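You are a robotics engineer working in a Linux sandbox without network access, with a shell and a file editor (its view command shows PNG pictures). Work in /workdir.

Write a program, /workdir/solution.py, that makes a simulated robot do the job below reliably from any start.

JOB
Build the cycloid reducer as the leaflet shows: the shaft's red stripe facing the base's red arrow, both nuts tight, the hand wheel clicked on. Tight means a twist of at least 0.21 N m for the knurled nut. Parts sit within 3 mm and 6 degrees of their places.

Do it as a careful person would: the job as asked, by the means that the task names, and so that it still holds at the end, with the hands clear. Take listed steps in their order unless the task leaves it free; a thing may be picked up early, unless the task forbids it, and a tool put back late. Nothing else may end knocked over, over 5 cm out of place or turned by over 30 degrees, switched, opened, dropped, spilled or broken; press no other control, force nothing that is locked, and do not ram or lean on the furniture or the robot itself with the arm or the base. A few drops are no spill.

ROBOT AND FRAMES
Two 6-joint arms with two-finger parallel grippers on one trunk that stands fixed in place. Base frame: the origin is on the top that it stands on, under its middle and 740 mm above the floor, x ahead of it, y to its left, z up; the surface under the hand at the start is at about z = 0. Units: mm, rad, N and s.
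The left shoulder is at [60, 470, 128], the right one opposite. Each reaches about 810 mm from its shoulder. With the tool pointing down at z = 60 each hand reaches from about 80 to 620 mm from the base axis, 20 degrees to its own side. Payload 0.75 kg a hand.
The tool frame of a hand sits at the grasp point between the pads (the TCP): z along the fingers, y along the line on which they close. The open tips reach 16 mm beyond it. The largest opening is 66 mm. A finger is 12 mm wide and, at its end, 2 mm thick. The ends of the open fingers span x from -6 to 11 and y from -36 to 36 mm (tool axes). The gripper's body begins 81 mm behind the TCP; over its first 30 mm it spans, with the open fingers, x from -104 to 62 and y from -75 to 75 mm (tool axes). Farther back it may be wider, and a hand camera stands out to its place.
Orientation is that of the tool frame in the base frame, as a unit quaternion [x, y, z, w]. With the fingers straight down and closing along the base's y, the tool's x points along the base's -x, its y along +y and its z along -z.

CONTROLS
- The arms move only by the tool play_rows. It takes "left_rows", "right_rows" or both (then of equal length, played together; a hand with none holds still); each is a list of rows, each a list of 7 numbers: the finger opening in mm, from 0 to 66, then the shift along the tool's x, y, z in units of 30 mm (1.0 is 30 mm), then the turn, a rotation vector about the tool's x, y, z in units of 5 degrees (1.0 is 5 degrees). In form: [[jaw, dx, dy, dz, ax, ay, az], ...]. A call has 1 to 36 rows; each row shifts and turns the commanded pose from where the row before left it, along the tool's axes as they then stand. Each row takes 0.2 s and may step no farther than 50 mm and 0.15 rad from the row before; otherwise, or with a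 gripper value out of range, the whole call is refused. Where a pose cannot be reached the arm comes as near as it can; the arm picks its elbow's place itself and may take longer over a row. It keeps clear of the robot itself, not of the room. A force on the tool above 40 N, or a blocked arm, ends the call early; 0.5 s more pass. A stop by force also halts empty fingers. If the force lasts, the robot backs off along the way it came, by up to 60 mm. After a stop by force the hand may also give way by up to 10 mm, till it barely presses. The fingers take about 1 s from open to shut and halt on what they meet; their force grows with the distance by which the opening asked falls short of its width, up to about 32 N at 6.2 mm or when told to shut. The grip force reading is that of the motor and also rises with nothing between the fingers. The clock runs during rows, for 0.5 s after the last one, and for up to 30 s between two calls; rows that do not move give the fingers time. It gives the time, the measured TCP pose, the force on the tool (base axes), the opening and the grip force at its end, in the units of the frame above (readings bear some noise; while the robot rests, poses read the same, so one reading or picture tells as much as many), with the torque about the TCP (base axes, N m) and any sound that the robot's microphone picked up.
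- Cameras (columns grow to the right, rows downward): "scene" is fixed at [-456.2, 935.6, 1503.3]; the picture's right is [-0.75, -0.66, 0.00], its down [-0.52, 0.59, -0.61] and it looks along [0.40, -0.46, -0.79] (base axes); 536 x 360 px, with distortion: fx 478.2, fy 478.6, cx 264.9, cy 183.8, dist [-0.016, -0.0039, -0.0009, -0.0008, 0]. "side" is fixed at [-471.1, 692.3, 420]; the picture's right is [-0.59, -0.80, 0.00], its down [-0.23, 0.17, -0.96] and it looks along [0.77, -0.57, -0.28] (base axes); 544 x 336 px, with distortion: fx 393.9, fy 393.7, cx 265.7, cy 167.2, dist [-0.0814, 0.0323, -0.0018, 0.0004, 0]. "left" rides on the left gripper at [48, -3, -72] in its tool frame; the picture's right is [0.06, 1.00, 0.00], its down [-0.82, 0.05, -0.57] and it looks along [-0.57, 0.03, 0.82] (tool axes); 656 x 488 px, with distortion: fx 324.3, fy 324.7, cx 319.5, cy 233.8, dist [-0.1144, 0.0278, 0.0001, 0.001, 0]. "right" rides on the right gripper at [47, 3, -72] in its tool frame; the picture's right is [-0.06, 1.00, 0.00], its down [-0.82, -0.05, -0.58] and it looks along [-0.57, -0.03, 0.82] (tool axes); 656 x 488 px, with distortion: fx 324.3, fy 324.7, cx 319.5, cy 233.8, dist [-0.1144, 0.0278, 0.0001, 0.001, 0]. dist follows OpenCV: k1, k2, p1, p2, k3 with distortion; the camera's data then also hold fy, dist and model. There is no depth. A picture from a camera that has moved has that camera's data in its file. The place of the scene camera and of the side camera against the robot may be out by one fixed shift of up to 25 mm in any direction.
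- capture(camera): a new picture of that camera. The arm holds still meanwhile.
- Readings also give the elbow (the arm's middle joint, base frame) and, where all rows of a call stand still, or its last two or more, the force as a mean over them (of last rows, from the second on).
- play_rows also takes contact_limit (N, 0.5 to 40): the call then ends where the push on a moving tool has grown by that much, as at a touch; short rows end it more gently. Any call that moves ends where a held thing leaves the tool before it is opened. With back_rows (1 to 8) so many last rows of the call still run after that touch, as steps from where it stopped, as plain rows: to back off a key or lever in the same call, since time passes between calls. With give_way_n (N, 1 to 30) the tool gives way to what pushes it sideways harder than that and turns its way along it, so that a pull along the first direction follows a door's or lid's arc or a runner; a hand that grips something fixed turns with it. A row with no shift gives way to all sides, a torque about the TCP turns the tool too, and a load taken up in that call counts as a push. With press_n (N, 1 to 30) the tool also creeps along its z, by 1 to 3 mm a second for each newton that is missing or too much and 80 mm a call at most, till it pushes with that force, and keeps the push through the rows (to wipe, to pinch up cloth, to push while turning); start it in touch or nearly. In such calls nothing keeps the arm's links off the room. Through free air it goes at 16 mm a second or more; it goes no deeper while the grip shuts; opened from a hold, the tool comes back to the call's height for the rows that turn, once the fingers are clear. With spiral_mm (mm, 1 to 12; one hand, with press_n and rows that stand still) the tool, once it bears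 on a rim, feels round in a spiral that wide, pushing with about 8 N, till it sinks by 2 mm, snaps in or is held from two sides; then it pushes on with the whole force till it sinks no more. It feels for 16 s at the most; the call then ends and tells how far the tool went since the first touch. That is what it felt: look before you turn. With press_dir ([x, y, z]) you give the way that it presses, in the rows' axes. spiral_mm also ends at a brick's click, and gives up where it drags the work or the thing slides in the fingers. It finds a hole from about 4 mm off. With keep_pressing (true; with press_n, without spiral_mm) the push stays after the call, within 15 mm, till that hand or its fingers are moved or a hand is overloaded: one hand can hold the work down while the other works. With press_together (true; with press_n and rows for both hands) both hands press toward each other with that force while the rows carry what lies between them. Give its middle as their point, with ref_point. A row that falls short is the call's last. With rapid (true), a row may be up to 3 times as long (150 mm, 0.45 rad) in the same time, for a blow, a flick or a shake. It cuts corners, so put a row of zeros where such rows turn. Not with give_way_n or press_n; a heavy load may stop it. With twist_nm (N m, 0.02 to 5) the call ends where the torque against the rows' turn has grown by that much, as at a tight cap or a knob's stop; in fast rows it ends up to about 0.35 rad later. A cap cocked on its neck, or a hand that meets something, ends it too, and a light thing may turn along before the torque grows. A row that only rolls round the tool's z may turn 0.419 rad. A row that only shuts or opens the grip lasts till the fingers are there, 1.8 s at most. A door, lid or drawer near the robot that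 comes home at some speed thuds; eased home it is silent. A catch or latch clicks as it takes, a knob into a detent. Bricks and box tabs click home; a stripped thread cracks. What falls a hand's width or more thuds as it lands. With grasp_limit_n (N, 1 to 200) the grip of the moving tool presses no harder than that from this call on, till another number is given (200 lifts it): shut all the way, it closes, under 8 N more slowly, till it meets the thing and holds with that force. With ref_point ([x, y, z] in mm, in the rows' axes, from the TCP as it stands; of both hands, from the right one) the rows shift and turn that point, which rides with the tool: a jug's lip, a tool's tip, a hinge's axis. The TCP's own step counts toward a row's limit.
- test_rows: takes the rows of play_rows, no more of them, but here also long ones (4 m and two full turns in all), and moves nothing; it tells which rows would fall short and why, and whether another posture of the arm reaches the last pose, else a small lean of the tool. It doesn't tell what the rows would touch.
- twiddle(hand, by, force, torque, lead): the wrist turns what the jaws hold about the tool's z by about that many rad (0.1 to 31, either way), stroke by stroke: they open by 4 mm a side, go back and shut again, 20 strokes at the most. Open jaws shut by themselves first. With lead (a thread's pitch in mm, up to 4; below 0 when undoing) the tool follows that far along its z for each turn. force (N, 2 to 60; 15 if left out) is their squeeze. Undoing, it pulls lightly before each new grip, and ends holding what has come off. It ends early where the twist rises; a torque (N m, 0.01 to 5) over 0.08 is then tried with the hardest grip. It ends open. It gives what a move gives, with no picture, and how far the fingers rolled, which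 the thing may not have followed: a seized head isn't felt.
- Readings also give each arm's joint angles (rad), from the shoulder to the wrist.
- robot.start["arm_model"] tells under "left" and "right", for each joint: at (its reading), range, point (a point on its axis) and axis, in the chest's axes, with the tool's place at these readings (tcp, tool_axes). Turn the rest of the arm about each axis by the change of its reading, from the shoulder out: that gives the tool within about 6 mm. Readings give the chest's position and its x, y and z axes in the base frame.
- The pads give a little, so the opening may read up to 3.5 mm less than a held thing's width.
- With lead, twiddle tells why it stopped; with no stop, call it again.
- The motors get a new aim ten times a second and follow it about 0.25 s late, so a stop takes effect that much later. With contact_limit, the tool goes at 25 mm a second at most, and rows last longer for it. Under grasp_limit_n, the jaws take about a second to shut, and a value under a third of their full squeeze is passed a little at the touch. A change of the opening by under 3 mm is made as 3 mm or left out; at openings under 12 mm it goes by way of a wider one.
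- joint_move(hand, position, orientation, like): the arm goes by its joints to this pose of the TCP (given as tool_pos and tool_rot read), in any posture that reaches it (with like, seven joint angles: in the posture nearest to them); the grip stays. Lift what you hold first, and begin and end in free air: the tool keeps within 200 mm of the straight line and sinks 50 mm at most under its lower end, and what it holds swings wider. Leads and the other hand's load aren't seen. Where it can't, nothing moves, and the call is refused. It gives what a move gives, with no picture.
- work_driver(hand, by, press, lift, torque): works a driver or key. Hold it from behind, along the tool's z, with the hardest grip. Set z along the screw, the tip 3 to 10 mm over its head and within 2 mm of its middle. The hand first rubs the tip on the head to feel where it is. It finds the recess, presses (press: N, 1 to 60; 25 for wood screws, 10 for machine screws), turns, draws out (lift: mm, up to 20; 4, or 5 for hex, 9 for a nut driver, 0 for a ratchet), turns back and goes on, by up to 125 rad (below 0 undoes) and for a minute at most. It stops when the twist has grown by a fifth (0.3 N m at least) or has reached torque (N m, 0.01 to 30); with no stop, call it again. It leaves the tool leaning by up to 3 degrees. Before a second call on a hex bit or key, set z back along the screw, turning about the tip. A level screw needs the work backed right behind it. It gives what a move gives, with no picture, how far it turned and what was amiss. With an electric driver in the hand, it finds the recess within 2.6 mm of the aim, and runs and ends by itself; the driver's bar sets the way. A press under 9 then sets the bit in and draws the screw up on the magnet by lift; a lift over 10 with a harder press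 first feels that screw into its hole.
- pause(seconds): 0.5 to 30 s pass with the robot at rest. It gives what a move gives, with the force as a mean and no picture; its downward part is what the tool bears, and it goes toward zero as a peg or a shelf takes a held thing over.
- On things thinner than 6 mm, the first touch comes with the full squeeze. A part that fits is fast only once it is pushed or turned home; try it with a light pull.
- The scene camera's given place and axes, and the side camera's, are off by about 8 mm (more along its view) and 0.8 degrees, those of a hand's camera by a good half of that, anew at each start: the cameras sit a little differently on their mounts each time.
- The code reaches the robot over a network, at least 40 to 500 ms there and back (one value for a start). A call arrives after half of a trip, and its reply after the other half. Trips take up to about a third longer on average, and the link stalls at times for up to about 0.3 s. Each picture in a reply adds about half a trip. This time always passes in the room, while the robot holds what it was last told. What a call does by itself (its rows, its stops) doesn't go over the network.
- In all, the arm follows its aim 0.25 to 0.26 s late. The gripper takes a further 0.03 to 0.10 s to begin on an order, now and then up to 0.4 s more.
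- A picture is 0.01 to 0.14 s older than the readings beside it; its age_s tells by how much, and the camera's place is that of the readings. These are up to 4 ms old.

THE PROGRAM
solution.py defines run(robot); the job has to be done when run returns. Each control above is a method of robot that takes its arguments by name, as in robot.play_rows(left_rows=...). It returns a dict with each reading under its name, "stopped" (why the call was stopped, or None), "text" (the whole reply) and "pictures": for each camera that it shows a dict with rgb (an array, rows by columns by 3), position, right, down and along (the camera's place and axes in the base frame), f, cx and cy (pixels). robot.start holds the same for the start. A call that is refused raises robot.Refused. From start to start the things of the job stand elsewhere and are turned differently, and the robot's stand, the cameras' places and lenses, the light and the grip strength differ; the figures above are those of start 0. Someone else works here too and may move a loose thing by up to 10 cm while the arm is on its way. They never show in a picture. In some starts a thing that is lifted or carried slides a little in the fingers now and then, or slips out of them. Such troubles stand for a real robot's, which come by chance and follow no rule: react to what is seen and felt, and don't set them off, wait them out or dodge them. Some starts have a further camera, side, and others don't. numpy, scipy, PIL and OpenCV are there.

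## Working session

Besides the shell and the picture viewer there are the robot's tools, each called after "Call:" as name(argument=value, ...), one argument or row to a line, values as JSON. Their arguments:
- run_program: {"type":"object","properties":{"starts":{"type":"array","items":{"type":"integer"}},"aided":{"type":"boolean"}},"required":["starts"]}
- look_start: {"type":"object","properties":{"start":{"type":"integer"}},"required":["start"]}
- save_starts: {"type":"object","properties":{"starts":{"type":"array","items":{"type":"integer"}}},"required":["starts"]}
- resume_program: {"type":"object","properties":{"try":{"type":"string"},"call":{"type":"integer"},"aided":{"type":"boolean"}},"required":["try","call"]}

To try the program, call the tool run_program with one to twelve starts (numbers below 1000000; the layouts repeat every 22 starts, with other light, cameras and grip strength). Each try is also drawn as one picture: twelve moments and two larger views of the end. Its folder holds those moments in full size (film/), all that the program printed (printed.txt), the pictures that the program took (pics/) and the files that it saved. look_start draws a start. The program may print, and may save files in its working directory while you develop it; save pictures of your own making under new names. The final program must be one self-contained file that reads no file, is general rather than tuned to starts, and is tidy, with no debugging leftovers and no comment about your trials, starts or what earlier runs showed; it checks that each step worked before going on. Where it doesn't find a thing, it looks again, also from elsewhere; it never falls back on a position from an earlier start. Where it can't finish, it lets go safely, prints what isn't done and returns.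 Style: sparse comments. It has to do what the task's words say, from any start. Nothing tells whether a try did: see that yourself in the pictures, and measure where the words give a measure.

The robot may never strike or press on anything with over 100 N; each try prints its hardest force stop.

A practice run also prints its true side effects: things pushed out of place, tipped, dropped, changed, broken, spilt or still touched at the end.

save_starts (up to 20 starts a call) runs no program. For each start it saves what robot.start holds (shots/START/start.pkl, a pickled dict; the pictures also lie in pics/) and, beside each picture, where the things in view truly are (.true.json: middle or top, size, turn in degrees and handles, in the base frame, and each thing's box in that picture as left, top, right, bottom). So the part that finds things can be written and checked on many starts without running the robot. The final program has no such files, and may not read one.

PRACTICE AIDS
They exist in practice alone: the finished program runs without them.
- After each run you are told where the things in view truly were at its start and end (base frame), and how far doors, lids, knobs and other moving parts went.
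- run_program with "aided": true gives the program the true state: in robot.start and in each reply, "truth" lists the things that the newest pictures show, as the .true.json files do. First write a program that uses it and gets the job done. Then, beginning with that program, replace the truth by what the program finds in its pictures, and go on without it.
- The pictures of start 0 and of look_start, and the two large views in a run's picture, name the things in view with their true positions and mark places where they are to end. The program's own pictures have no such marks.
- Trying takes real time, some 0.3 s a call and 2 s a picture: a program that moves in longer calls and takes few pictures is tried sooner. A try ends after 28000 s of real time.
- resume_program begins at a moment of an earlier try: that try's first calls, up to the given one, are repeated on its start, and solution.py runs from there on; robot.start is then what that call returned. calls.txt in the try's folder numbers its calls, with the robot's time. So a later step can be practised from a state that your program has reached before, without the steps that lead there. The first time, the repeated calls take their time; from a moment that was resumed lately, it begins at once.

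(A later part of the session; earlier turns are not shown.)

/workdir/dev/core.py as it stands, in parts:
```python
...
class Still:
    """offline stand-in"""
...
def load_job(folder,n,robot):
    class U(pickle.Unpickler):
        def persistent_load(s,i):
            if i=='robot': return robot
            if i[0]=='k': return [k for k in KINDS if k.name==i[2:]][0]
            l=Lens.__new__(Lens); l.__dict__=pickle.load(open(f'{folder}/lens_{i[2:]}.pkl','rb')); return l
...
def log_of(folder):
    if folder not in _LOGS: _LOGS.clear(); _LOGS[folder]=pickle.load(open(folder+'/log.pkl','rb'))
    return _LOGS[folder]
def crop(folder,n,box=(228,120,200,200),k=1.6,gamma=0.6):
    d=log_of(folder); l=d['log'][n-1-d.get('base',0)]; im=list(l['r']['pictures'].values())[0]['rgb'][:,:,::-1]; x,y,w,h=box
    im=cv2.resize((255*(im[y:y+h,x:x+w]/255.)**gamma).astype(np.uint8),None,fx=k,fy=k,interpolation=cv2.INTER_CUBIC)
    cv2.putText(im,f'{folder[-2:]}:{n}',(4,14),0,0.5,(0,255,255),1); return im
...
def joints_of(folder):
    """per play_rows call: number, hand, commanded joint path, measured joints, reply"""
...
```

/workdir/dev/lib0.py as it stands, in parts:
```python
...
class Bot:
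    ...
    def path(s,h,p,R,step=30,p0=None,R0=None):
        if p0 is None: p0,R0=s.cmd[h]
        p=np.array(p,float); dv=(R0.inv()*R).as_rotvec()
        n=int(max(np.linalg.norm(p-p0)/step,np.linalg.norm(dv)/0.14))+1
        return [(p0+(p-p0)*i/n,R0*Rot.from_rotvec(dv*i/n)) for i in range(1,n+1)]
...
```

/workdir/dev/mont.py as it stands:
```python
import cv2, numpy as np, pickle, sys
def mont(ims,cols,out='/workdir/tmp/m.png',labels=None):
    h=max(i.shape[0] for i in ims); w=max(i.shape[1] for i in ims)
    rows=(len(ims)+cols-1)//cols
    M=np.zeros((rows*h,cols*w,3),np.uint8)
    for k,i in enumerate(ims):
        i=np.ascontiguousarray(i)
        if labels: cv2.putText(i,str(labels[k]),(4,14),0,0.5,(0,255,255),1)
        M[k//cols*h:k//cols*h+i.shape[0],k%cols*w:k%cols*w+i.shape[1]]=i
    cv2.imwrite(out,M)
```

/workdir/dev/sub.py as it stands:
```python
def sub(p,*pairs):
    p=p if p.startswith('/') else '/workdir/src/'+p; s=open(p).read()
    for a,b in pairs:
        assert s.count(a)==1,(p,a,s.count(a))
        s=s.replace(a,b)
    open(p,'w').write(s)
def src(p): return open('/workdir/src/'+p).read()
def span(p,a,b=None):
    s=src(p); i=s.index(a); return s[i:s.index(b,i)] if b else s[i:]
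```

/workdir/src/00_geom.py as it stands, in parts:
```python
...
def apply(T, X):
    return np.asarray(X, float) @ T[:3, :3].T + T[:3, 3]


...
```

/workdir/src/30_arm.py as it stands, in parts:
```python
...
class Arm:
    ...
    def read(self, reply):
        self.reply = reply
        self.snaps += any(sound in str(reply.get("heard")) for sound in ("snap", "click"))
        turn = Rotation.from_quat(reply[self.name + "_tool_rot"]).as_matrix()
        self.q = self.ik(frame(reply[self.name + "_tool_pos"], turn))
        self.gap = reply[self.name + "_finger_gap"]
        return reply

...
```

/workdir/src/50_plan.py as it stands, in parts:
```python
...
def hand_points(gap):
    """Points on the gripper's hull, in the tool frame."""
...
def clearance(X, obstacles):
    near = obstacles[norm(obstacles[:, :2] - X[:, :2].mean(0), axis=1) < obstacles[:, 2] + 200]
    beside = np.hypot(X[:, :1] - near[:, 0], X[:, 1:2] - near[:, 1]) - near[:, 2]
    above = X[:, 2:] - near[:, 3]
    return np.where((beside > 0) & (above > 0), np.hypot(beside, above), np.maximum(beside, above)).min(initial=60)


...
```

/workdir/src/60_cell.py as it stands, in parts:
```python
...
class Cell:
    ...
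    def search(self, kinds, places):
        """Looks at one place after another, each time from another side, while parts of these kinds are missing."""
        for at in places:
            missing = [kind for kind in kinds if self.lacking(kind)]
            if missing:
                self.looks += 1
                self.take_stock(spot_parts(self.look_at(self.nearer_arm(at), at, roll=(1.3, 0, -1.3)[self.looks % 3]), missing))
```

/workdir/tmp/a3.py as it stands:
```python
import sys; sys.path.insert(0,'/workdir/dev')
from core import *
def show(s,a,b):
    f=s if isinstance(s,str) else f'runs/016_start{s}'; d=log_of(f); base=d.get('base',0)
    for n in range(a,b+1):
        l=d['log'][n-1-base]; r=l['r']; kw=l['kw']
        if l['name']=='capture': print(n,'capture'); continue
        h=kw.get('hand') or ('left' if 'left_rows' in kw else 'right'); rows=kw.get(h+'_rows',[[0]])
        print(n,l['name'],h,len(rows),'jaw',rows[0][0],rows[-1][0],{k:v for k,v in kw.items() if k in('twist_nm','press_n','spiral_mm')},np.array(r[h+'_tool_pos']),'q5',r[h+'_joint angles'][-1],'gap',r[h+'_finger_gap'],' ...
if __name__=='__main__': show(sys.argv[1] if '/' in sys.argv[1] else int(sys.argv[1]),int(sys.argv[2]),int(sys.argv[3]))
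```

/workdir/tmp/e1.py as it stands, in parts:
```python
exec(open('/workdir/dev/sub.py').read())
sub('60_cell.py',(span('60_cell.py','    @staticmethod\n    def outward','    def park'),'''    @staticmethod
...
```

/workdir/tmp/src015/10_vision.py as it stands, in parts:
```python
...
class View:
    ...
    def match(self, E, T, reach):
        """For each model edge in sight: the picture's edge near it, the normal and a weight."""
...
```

View /workdir/runs/016_start106/film.png

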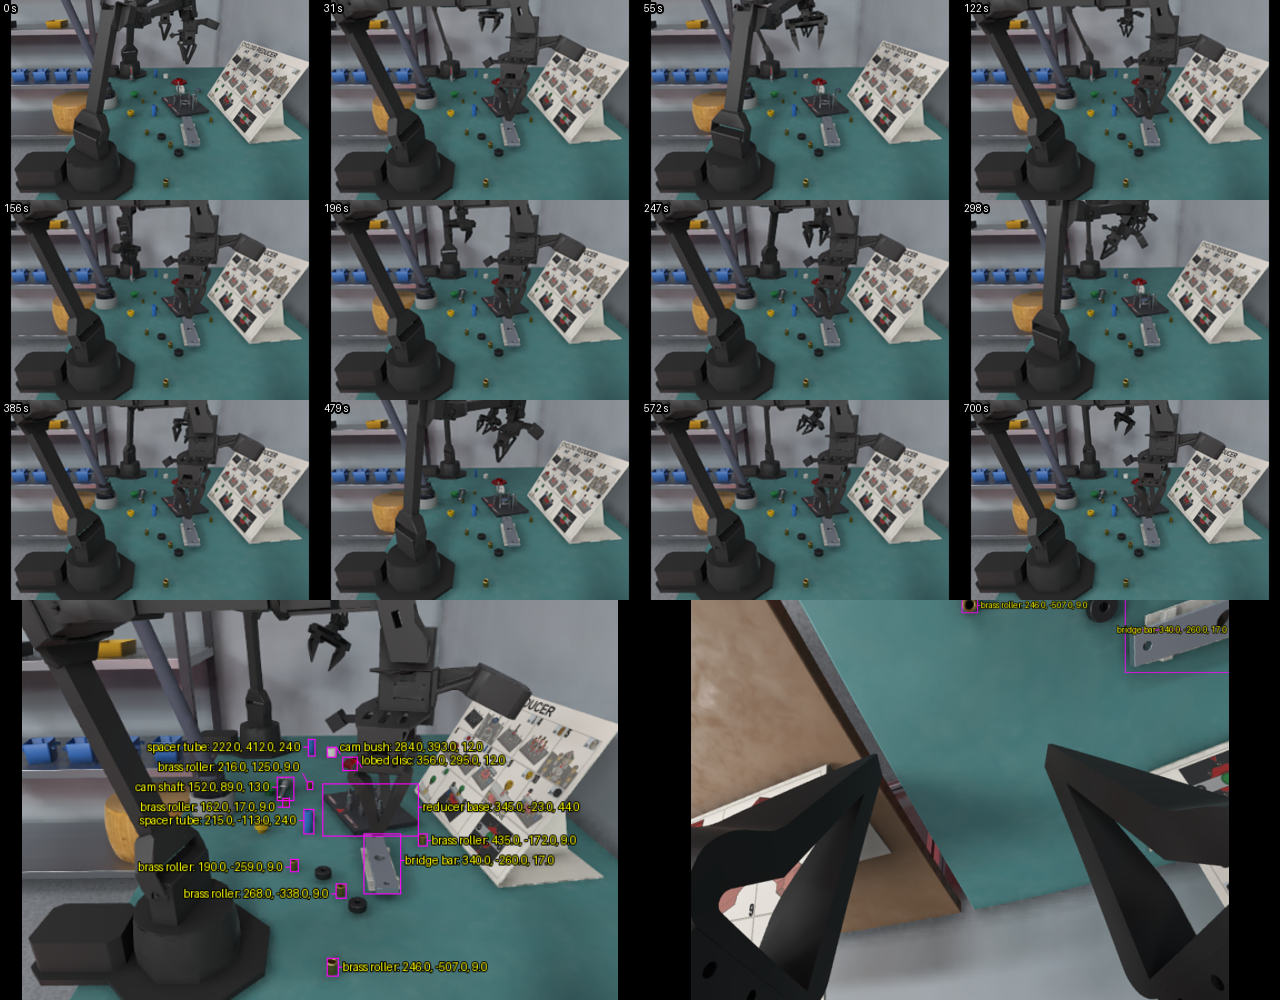

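```bash
cd /workdir; awk -F'[][]' '$2>=32 && $2<=70' runs/016_start106/notes.txt | cut -c1-200 | grep -v found; python tmp/a3.py 106 48 56; python - <<'E'
import sys; sys.path.insert(0,'/workdir/dev')
from core import *
for j in joints_of('runs/016_start106'):
    if j['n']==54:
        a=j['arm']
        for p in j['P']: print('    ',np.degrees(p).round(1),a.fk(p)[:3,3])
        print(j['r']['text'][-900:])
E
```

```text
[32] == state 32
[35] pick bearing left [315.  10.] off [0.03 0.55 0.89] score 0.79 0.81
[36]     settle [1.03 0.49] -0.33 [ 0.09 -0.12 -0.01]
[37]     settle [-1.19 -0.68] -0.87 [0.03 0.09 0.1 ]
[38]     settle [-1.26 -0.52] -0.47 [0.06 0.13 0.1 ]
[39]     settle [-0.28 -0.53] 0.36 [-0.03  0.14  0.1 ]
[40]   miss [-0.33 -0.28 -0.3  -0.15  0.01 -0.09] gap 28.8 force 32.9
[42]   held [ 0.02  0.   -1.68  0.2  -0.3   0.  ] 0.94 118
[42]   base [-0.19  0.37  0.31  0.24 -0.11 -0.02] 0.75 206
[42]   foot [-0.2  -1.86 28.5 ] [-4.9, 5.9, -3.4]
[42]   lined up [-0.2  -1.86 28.5 ] cost 8.4
[43]     settle [ 0.39 -0.03] -1.74 [-0.2  -0.01  0.29]
[45]   held [ 0.15 -0.01 -0.21 -0.13 -0.34  0.  ] 0.91 119
[45]   base [ 0.13  0.49  0.35 -0.16 -0.16  0.18] 0.71 190
[45]   foot [-0.41 -0.17 14.53] [-0.5, 3.7, -1.5]
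[47] == state 47
[49] pick shaft left [240. -10.] off [-3.23  0.26 -0.69] score 0.82 0.83
[50]     settle [-0.67 -1.41] 0.75 [ 0.15 -0.05  0.02]
[51]     settle [-0.32 -1.46] -1.01 [-0.63 -0.02  0.37]
[52]     settle [ 0.6  -0.89] -0.72 [-0.31  0.11  0.13]
[53]   miss [-0.3   0.81  0.77  0.12 -0.07 -0.12] gap 11.0 force 32.6
[54] STOP time_s: 165.7 | left_force: [0.5, -1.5, 1.1] | left_wrist_torque: [0.03, 0.13, 0.0] | right_force: [-0.5, 0.1, 0.1] | right_wrist_torque: [-0.03, 0.0, 0.0] | left joints allow a turn about t
[54] TROUBLE the left arm was stopped on its way: stopped in row 15 (left hand): the held thing left the tool; the commanded pose is now the measured one
[54] == state 54
48 play_rows left 22 jaw 37.0 66.0 {} [ 89.9 332.1 135.5] q5 -0.562 gap 65.8 gf 0.1 F [1.7, -3.3, 2.7] T [0.37, 0.08, 0.01]  
49 capture
50 play_rows left 6 jaw 26.0 26.0 {} [ 86.7 332.  111.6] q5 -0.531 gap 25.8 gf 0.0 F [-2.3, -3.6, 0.3] T [-0.11, -0.01, 0.02]  
51 play_rows left 8 jaw 26.0 26.0 {} [ 87.  332.6  77.9] q5 -0.517 gap 25.8 gf 0.1 F [2.0, -0.6, -0.6] T [-0.15, 0.01, 0.02]  
52 play_rows left 4 jaw 26.0 26.0 {} [ 87.9 333.   78.2] q5 -0.525 gap 25.8 gf 0.0 F [-1.9, 0.4, 2.8] T [0.37, 0.03, 0.08]  
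53 play_rows left 1 jaw 0.0 0.0 {} [ 87.9 333.   78.1] q5 -0.525 gap 11.0 gf 32.6 F [0.6, 0.4, 3.1] T [0.2, -0.01, 0.01]  
54 play_rows left 26 jaw 0.0 0.0 {} [206.6  99.4 154.2] q5 -1.326 gap 0.0 gf 26.3 F [0.5, -1.5, 1.1] T [0.03, 0.13, 0.0]  stopped in row 15 (left hand): the held thing left the tool; the commanded pose is now the measured one
55 joint_move left 1 jaw 0 0 {} [206.6  99.4 154.2] q5 -1.325 gap 0.0 gf 25.8 F [2.7, -8.1, 1.9] T [0.43, 0.09, -0.01]  
56 play_rows left 6 jaw 0.0 0.0 {} [206.1  98.9 173.9] q5 -1.337 gap 0.0 gf 25.3 F [1.4, -6.9, 2.0] T [0.22, 0.05, 0.05]  
     [-87.1 -19.8 133.4   6.   75.   30.7] [ 87.24 329.22  99.63]
     [-87.1 -21.4 131.    5.9  79.   31.1] [ 87.21 329.73 115.69]
     [-87.1 -22.7 128.6   5.8  82.7  31.5] [ 87.17 330.24 131.75]
     [-87.1 -23.8 126.    5.8  86.3  31.8] [ 87.26 330.74 147.81]
     [-87.1 -24.5 123.4   5.8  89.7  32.1] [ 87.07 331.22 163.83]
     [-87.1 -24.5 123.4   5.8  89.7  32.1] [ 87.07 331.22 163.83]
     [-86.1 -20.8 121.7   6.2  87.6  34.3] [ 92.12 315.44 160.84]
     [-84.2 -14.5 117.4   6.5  84.8  39.8] [101.52 283.79 160.92]
     [-82.4  -8.5 112.5   6.9  82.8  45.3] [112.99 252.65 161.04]
     [-80.5  -2.8 107.3   7.2  81.3  50.9] [126.49 222.13 161.19]
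     [-78.7   2.8 101.7   7.6  80.5  56.5] [142.01 192.31 161.39]
     [-76.8   8.3  95.6   7.9  80.3  62.2] [159.51 163.3  161.63]
     [-75.   13.7  89.    8.2  81.2  68. ] [178.34 137.66 162.07]
     [-73.1  19.1  81.9   8.5  82.   73.8] [199.59 110.53 162.35]
     [-71.3  24.7  74.1   8.8  83.3  79.8] [222.69  84.49 162.66]
     [-69.5  30.6  65.3   9.1  85.3  85.8] [247.58  59.62 163.  ]
     [-67.6  37.   55.3   9.4  88.   92. ] [274.19  36.03 163.36]
     [-65.8  44.4  43.    9.8  92.   98.4] [302.45  13.82 163.74]
     [-63.9  54.1  25.6  10.2  98.6 105.3] [332.21  -6.9  164.11]
     [-63.1  58.8  17.   10.5 101.1 108.4] [346.09 -15.7  164.16]
     [-62.9  59.1  16.5  10.6  99.3 109. ] [352.08 -20.81 164.33]
     [-62.9  59.3  20.2  10.2  97.4 108.3] [350.18 -19.67 142.36]
     [-62.8  60.   22.2  10.1  95.9 108.1] [350.43 -19.59 125.47]
     [-62.8  60.   22.2  10.1  95.9 108.1] [350.43 -19.59 125.47]
     [-62.8  60.   22.2  10.1  95.9 108.1] [350.43 -19.59 125.47]
     [-63.   58.7  21.8  10.2  96.3 108.3] [349.51 -19.95 140.71]
time_s: 165.7
left_tool_pos: [206.6, 99.4, 154.2]
left_tool_rot: [0.963, 0.257, 0.073, -0.033]
left_force: [0.5, -1.5, 1.1]
left_wrist_torque: [0.03, 0.13, 0.0]
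left_finger_gap: 0.0
left_grip_force: 26.3
left_joint angles: [1.269, 0.192, 0.0, 1.581, -0.152, 1.431, -1.326]
left_elbow: [93.8, 360.0, 411.1]
right_tool_pos: [301.3, -536.1, 242.5]
right_tool_rot: [0.167, 0.986, 0.03, 0.008]
right_force: [-0.5, 0.1, 0.1]
right_wrist_torque: [-0.03, 0.0, 0.0]
right_finger_gap: 66.0
right_grip_force: 0.2
right_joint angles: [-0.316, -0.365, 0.0, 1.894, 0.061, 1.606, 0.021]
right_elbow: [10.9, -453.9, 430.0]
left joints allow a turn about the tool's z of: [1.745, -4.363]
chest position: [0.0, 0.0, 128.1]
chest axes: [[1.0, 0.0, 0.0], [0.0, 1.0, 0.0], [0.0, 0.0, 1.0]]
stopped in row 15 (left hand): the held thing left the tool; the commanded pose is now the measured one
```

```bash
cd /workdir; awk -F'[][]' '$2>=300 && $2<=352' runs/016_start96/notes.txt | grep -v settle | cut -c1-200; awk -F'[][]' '$2>=296 && $2<=330' runs/016_start104/notes.txt | grep -v settle | cut -c1-200; ls runs/016_start96 | grep job | tr '\n' ' '
```

```text
[303]   held [-0.2   0.02  0.39  0.06 -0.09  0.  ] 0.98 52
[303]   base [ 0.08 -0.22  0.04 -0.02 -0.08  0.05] 0.75 365
[303]   foot [-0.23  0.12 82.97] [4.2, -19.7, 4.6]
[305]   held [-0.07  0.01  0.31  0.17 -0.04  0.  ] 0.71 52
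[305]   base [-0.65  0.31  0.16 -0.21  0.21 -0.04] 0.72 293
[305]   foot [ 0.68 -0.89 14.57] [-0.4, -0.4, -1.4]
[307] == state 307
[310] pick bar right [90.57  0.  ] off [-2.46  0.54 -1.02] score 0.95 0.75
[314]   miss [-0.11  0.18 -0.55  0.12 -0.05 -0.1 ] gap 35.2 force 31.0
[316]   held [-0.03 -0.02  0.46 -0.22 -0.17  0.09] 0.92 106
[316]   base [-1.93  0.64  0.39 -0.22 -0.07  0.3 ] 0.64 193
[316]   foot [  1.58  -1.69 115.88] [4.8, 16.1, 2.3]
[320]   held [-0.06  0.01  0.06  0.    0.02 -0.01] 0.92 106
[320]   base [ 0.36 -0.57  0.44 -0.46  0.11 -0.08] 0.66 253
[320]   foot [ 1.67 -1.1  91.07] [1.5, 3.3, -3.3]
[320]   lined up [ 1.67 -1.1  91.07] cost 2.4
[325]   held [-0.04 -0.02  0.13 -0.05  0.27 -0.05] 0.78 106
[325]   base [ 0.21  0.24  0.38  0.42 -0.35 -0.06] 0.66 283
[325]   foot [ 0.96 -0.68 77.42] [-3.6, -9.6, -9.0]
[327]   held [-0.09 -0.01  0.16  0.04 -0.17 -0.04] 0.75 106
[327]   base [ 0.38  0.02  0.19  0.2   0.02 -0.03] 0.64 277
[327]   foot [ 0.49 -0.08 61.81] [2.2, 8.4, 5.5]
[329] == state 329
[332] pick guide left [330.   0.] off [ 0.98 -1.6   0.89] score 0.84 0.85
[336]   miss [-0.12 -0.05  1.74 -0.15 -0.31 -0.06] gap 26.8 force 30.8
[336] TROUBLE the guide can't be put in as it is held
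[336] == state 336
[338]   held [ 0.34 -0.12 -0.29  0.05 -0.64  0.  ] 0.94 51
[340]   set down [ 0.8  -0.65  0.8 ] [0.9, -0.9, 3.6]
[345] pick guide left [330.   0.] off [-0.64  0.22  0.86] score 0.88 0.88
[350]   miss [ 0.36  0.18  1.08 -0.09  0.01  0.11] gap 26.8 force 31.0
[350] TROUBLE the guide can't be put in as it is held
[350] == state 350
[352]   held [ 0.1  -0.12 -0.2   0.04 -0.57  0.  ] 0.92 52
[297]   held [-0.15 -0.03  0.18  0.25 -0.24 -0.06] 0.79 107
[297]   base [ 0.27 -0.24  0.71  0.52  0.09 -0.21] 0.56 321
[297]   foot [-0.28  0.77 61.87] [-3.3, -7.1, -3.3]
[299] == state 299
[302] TROUBLE the guide is not where it was
[302] == state 302
[304] found guide [192.75 316.22] 0.78
[306] pick guide left [315.   0.] off [ 0.68 -0.38 -0.11] score 0.86 0.88
[311]   miss [-0.43  0.1   1.11  0.07  0.11 -0.22] gap 26.7 force 31.1
[311] TROUBLE the guide can't be put in as it is held
[311] == state 311
[313]   held [ 0.85  0.06 -0.68  0.15 -0.54  0.  ] 1.0 53
[315]   set down [ 1.8  -1.93  0.44] [-2.4, 2.8, 3.8]
[320] pick guide left [315.   0.] off [-2.68 -0.3  -0.62] score 0.89 0.88
[323]   miss [-1.87 -0.35  0.23  0.05  0.24 -0.28] gap 26.7 force 31.2
[325]   held [ 0.85  0.08 -0.9   0.15 -0.86  0.  ] 0.92 53
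[325]   base [ 0.01  0.9  -0.04  0.28 -0.5   0.22] 0.59 461
[325]   foot [  1.24  -0.38 118.38] [-0.3, 0.2, -1.0]
[325]   lined up [  1.24  -0.38 118.38] cost 15.0
job103.pkl job118.pkl job132.pkl job150.pkl job171.pkl job186.pkl job205.pkl job223.pkl job245.pkl job276.pkl job291.pkl job307.pkl job329.pkl job336.pkl job350.pkl job363.pkl job53.pkl job69.pkl job83.pkl 
```

```bash
cd /workdir; cat > tmp/a4.py <<'E'
import sys; sys.path.insert(0,'/workdir/dev')
from core import *
for s,ns in ((94,(390,393,395,397,398,399,400,401,402,403,404,405)),(99,(414,416,418,420)),(95,(196,)),(100,(195,197,199,200))):
    f=f'runs/016_start{s}'; job=load_job(f,32,None); fx=job.fixed[:13]
    for j in joints_of(f):
        if j['n'] in ns:
            a=j['arm']; g=j['r'][j['h']+'_finger_gap']; H=hand_points(g)
            def c(q):
                X=apply(a.fk(q),H); k=np.argmin([clearance(X[i:i+1],fx) for i in range(len(X))]); return round(clearance(X,fx),1),H[k].round(),X[k].round()
            print(s,j['n'],'OUT' if 'out of reach' in j['r']['text'] else 'ok','rest',a.fk(j['q'])[:3,3],np.degrees(j['q']).round(),*c(j['q']))
            if 'out of reach' in j['r']['text']:
                k=int(re.search(r'can: row (\d+)',j['r']['text'])[1])
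                for p in j['P'][max(0,k-2):k]: print('      cmd',a.fk(p)[:3,3],np.degrees(p).round(),*c(p))
print(fx)
E
python tmp/a4.py
```

```text
Traceback (most recent call last):
  File "/workdir/tmp/a4.py", line 4, in <module>
    f=f'runs/016_start{s}'; job=load_job(f,32,None); fx=job.fixed[:13]
                                ~~~~~~~~^^^^^^^^^^^
  File "/workdir/dev/core.py", line 60, in load_job
    job=U(open(f'{folder}/job{n}.pkl','rb')).load(); del job._l
AttributeError: Can't get attribute 'Refused' on <module '__main__' from '/workdir/tmp/a4.py'>
```

```bash
cd /workdir; python - <<'E'
exec(open('/workdir/dev/sub.py').read())
sub('/workdir/dev/core.py',("""        def persistent_load(s,i):""","""        def find_class(s,m,n):
            if n=='Refused': return robot.Refused if robot is not None else Still.Refused
            return globals()[n] if m in('core','__main__') else super().find_class(m,n)
        def persistent_load(s,i):"""))
E
python tmp/a4.py
```

```text
94 390 ok rest [302.5 539.9 240.2] [ 17. -10.  98.  -2.  91.  -2.] 60.0 [-4. 33. 16.] [296. 572. 223.]
94 393 OUT rest [  28.8 -320.9   60.6] [101. -20. 141.   1.  59. -35.] -1.8 [ 62.  16. -58.] [  62. -376.  118.]
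      cmd [  29.67 -321.83   53.63] [101. -18. 142.   1.  58. -35.] -2.0 [ 62.  16. -58.] [  62. -376.  112.]
      cmd [  30.2  -321.73   45.09] [101. -17. 143.   1.  55. -34.] -1.9 [ 62.  16. -58.] [  63. -376.  104.]
94 395 OUT rest [  28.9 -320.5   52.8] [101. -18. 142.   1.  57. -34.] -1.4 [ 62.  16. -58.] [  62. -375.  111.]
      cmd [  30.34 -321.68   36.57] [101. -15. 144.   1.  52. -35.] -1.8 [ 62.  16. -58.] [  63. -376.   95.]
94 397 OUT rest [  29.2 -320.2   52.3] [101. -18. 142.   1.  56. -34.] -1.2 [ 62.  16. -58.] [  62. -375.  110.]
      cmd [  29.29 -322.22   45.17] [101. -17. 143.   1.  55. -35.] -2.6 [ 62.  16. -58.] [  62. -377.  104.]
94 399 ok rest [ 185.8 -393.7   62.6] [ 30.  -4. 131.   1.  73.  -0.] 17.3 [ 62.   0. -58.] [ 154. -413.  139.]
94 401 ok rest [ 182.  -396.6   39.8] [ 30.  -1. 134.   1.  67.  -0.] 8.9 [ 62.   0. -58.] [ 150. -416.  116.]
94 402 ok rest [ 186.2 -394.8   41.3] [ 30.  -1. 134.   1.  67.  -1.] 12.5 [ 62.   0. -58.] [ 154. -415.  117.]
94 403 ok rest [ 184.  -394.6   22.1] [ 30.   3. 135.   1.  62.  -1.] 11.3 [ 62.   0. -58.] [ 152. -414.   98.]
94 404 ok rest [ 184.2 -395.    22.2] [ 30.   3. 135.   1.  62.  -0.] 11.4 [ 62.   0. -58.] [ 152. -414.   98.]
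94 405 ok rest [146.4 -74.4  79.7] [  81.   18.  102.  -11.   46. -136.] 60.0 [-4. 13. 16.] [156. -83.  63.]
99 414 ok rest [ 119.6 -323.8   61.1] [ 64. -18. 140.   4.  59.  32.] 5.6 [ 62. -16. -58.] [  77. -370.  120.]
99 416 OUT rest [ 120.6 -322.8   54.6] [ 64. -18. 141.   4.  56.  32.] 5.1 [ 32. -75. -81.] [ 134. -406.  133.]
      cmd [ 119.32 -325.4    47.  ] [ 64. -16. 142.   4.  55.  32.] -0.1 [ 32. -75. -81.] [ 133. -407.  126.]
99 418 OUT rest [ 120.8 -322.5   43.7] [ 64. -15. 142.   4.  53.  32.] 2.1 [ 32. -75. -81.] [ 134. -405.  122.]
      cmd [ 119.94 -323.82   37.03] [ 64. -14. 143.   4.  52.  32.] 1.0 [ 32. -75. -81.] [ 133. -406.  116.]
99 420 OUT rest [ 120.5 -322.1   42.2] [ 64. -15. 143.   4.  52.  32.] 1.5 [ 32. -75. -81.] [ 133. -405.  120.]
      cmd [ 119.39 -325.12   33.4 ] [ 64. -14. 144.   4.  51.  32.] -0.4 [ 32. -75. -81.] [ 133. -408.  112.]
95 196 OUT rest [ 184.5 -513.5   79.3] [-19.  -9. 132.   0.  77.   0.] 8.2 [ 62.   0. -58.] [ 149. -501.  155.]
      cmd [ 183.76 -515.62   81.95] [-20. -10. 132.  -0.  78.  -1.] 7.2 [ 62.   0. -58.] [ 147. -503.  157.]
      cmd [ 184.18 -515.76   61.55] [-20.  -7. 134.  -0.  73.  -0.] 8.6 [ 62.   0. -58.] [ 149. -503.  138.]
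100 195 ok rest [ 36.1 -61.6  63.1] [-85.  58.  41. -19.  90. -71.] 0.3 [ 3. 33. 16.] [ 35. -27.  50.]
100 197 OUT rest [ 38.4 -62.1  59. ] [-85.  57.  41. -19.  89. -71.] 4.6 [10. 16. 16.] [ 28. -43.  48.]
      cmd [ 40.32 -63.49  52.66] [-85.  58.  41. -19.  88. -71.] 6.1 [11. 19. 11.] [ 31. -42.  47.]
100 199 ok rest [ 41.1 -64.6  39.5] [-85.  60.  41. -19.  88. -70.] 5.9 [14. 25. -5.] [ 36. -38.  50.]
100 200 OUT rest [ 41.1 -64.6  33.7] [-85.  60.  42. -19.  87. -70.] 5.8 [14. 25. -5.] [ 36. -38.  44.]
      cmd [ 39.39 -65.46  35.46] [-85.  60.  42. -19.  86. -70.] 5.3 [14. 25. -5.] [ 34. -38.  46.]
      cmd [ 37.43 -65.8   29.94] [-85.  60.  43. -20.  85. -70.] 4.2 [14. 25. -5.] [ 32. -39.  40.]
[[   0.     0.    46.    50. ]
 [   0.     0.    36.    95. ]
 [ -12.     0.    24.   140. ]
 [ -35.     0.    24.   400. ]
 [ -70.     0.    24.   600. ]
 [  59.9  470.1  102.    12. ]
 [  59.9  470.1   96.   128. ]
 [  59.9  470.1   86.   190. ]
 [  59.9  470.1   62.   400. ]
 [  59.9 -469.9  102.    12. ]
 [  59.9 -469.9   96.   128. ]
 [  59.9 -469.9   86.   190. ]
 [  59.9 -469.9   62.   400. ]]
```

```bash
cd /workdir; cat > tmp/a5.py <<'E'
import sys; sys.path.insert(0,'/workdir/dev')
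from core import *
for s in (90,99,107,94,100):
    f=f'runs/016_start{s}'; L=open(f+'/notes.txt').read().split('\n'); last=''
    for i,l in enumerate(L):
        if 'pick' in l: last=l[:24]; first=True
        m=re.match(r'\[(\d+)\]   base \[(.*?)\]',l)
        if m:
            x=np.array(m[2].split(),float)
            if norm(x[[0,1,5]])>(3 if first else 1.6): print(s,last,'|',l,'|',[k for k in L[i-4:i] if 'spiral' in k or 'stroke' in k or 'BLOCK' in k][-1:] and 'after '+[k for k in L[i-4:i] if 'spiral' in k or 'stroke' in k or 'BLOCK' in k][-1][:110],'FIRST' if first else '')
            first=False
E
python tmp/a5.py | cut -c1-260; grep -h "spiral" runs/016_start*/notes.txt | grep -o "touch: \[.*\]" | tr '\n' ' '
```

```text
90 [720] pick nut right [60 | [787]   base [ 0.66 -1.42  0.1   0.   -0.09 -0.94] 0.64 495 | [] 
107 [442] pick nut left [270 | [450]   base [ 3.92 -6.84  0.03  0.23  0.29 -4.04] 0.6 128 | [] FIRST
touch: [0.1, -0.1, -5.8] touch: [-0.8, 0.2, -2.2] touch: [2.2, -0.1, -8.9] touch: [1.2, 3.3, -6.4] touch: [2.3, 0.3, -7.8] touch: [0.4, 2.2, -5.0] touch: [0.7, 2.8, -5.1] touch: [1.0, 0.6, -7.5] touch: [0.2, 1.1, -5.6] touch: [0.2, 0.8, -5.7] touch: [-0.1, 1.4, -5.3] touch: [0.2, -0.5, -6.4] touch: [-0.8, -2.3, -7.0] touch: [1.3, 0.1, -34.5] touch: [0.9, 1.3, -20.2] touch: [1.4, 3.3, -6.8] touch: [0.8, 0.8, -6.4] touch: [4.1, 1.7, -7.8] touch: [-3.2, -3.8, -0.4] touch: [0.3, 0.6, -5.0] touch: [-5.9, 5.1, -0.7] touch: [1.4, 0.8, -6.1] touch: [0.3, 1.1, -5.4] touch: [1.9, -9.6, -0.8] touch: [-7.4, -4.8, -1.7] touch: [-2.2, -2.3, -5.3] touch: [4.3, 0.9, -8.0] touch: [1.8, 0.8, -5.4] touch: [0.3, 1.4, -3.1] touch: [-0.1, 0.0, -15.0] touch: [-0.4, 1.8, -26.2] touch: [0.6, -1.0, -32.2] touch: [0.6, -2.2, -9.6] touch: [0.2, -0.2, -1.4] touch: [-2.1, 3.2, -8.3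] touch: [-0.4, 0.1, -15.2] touch: [-0.2, -0.1, -15.4] touch: [-0.8, 1.0, -2.5] touch: [1.1, 1.6, -6.5] touch: [-0.5, 0.0, -6.8] touch: [-0.4, 3.3, -22.8] 
```

```bash
cd /workdir; ls runs/016_start107/film runs/016_start107/pics | head -30; cat > tmp/a6.py <<'E'
import sys; sys.path.insert(0,'/workdir/dev')
from core import *
ims=[]
for s in (94,95,100,101,103,104,107):
    f=f'runs/016_start{s}'; d=log_of(f); caps=[i+1 for i,l in enumerate(d['log']) if l['name']=='capture']
    for n in caps[-2:]: ims.append(crop(f,n,(200,110,260,260),1.2))
cv2.imwrite('tmp/v.png',mont(ims,4) if False else np.vstack([np.hstack((ims+[ims[0]*0]*2)[i:i+4]) for i in range(0,16,4)]))
E
python tmp/a6.py
```

```text
runs/016_start107/film:
00_0s.png
01_53s.png
02_87s.png
03_164s.png
04_233s.png
05_326s.png
06_408s.png
07_561s.png
08_778s.png
09_1015s.png
10_1125s.png
11_1306s.png

runs/016_start107/pics:
000_left.json
000_left.png
000_right.json
000_right.png
000_scene.json
000_scene.png
000_side.json
000_side.png
007_left.json
007_left.png
009_left.json
009_left.png
012_left.json
012_left.png
014_left.json
```

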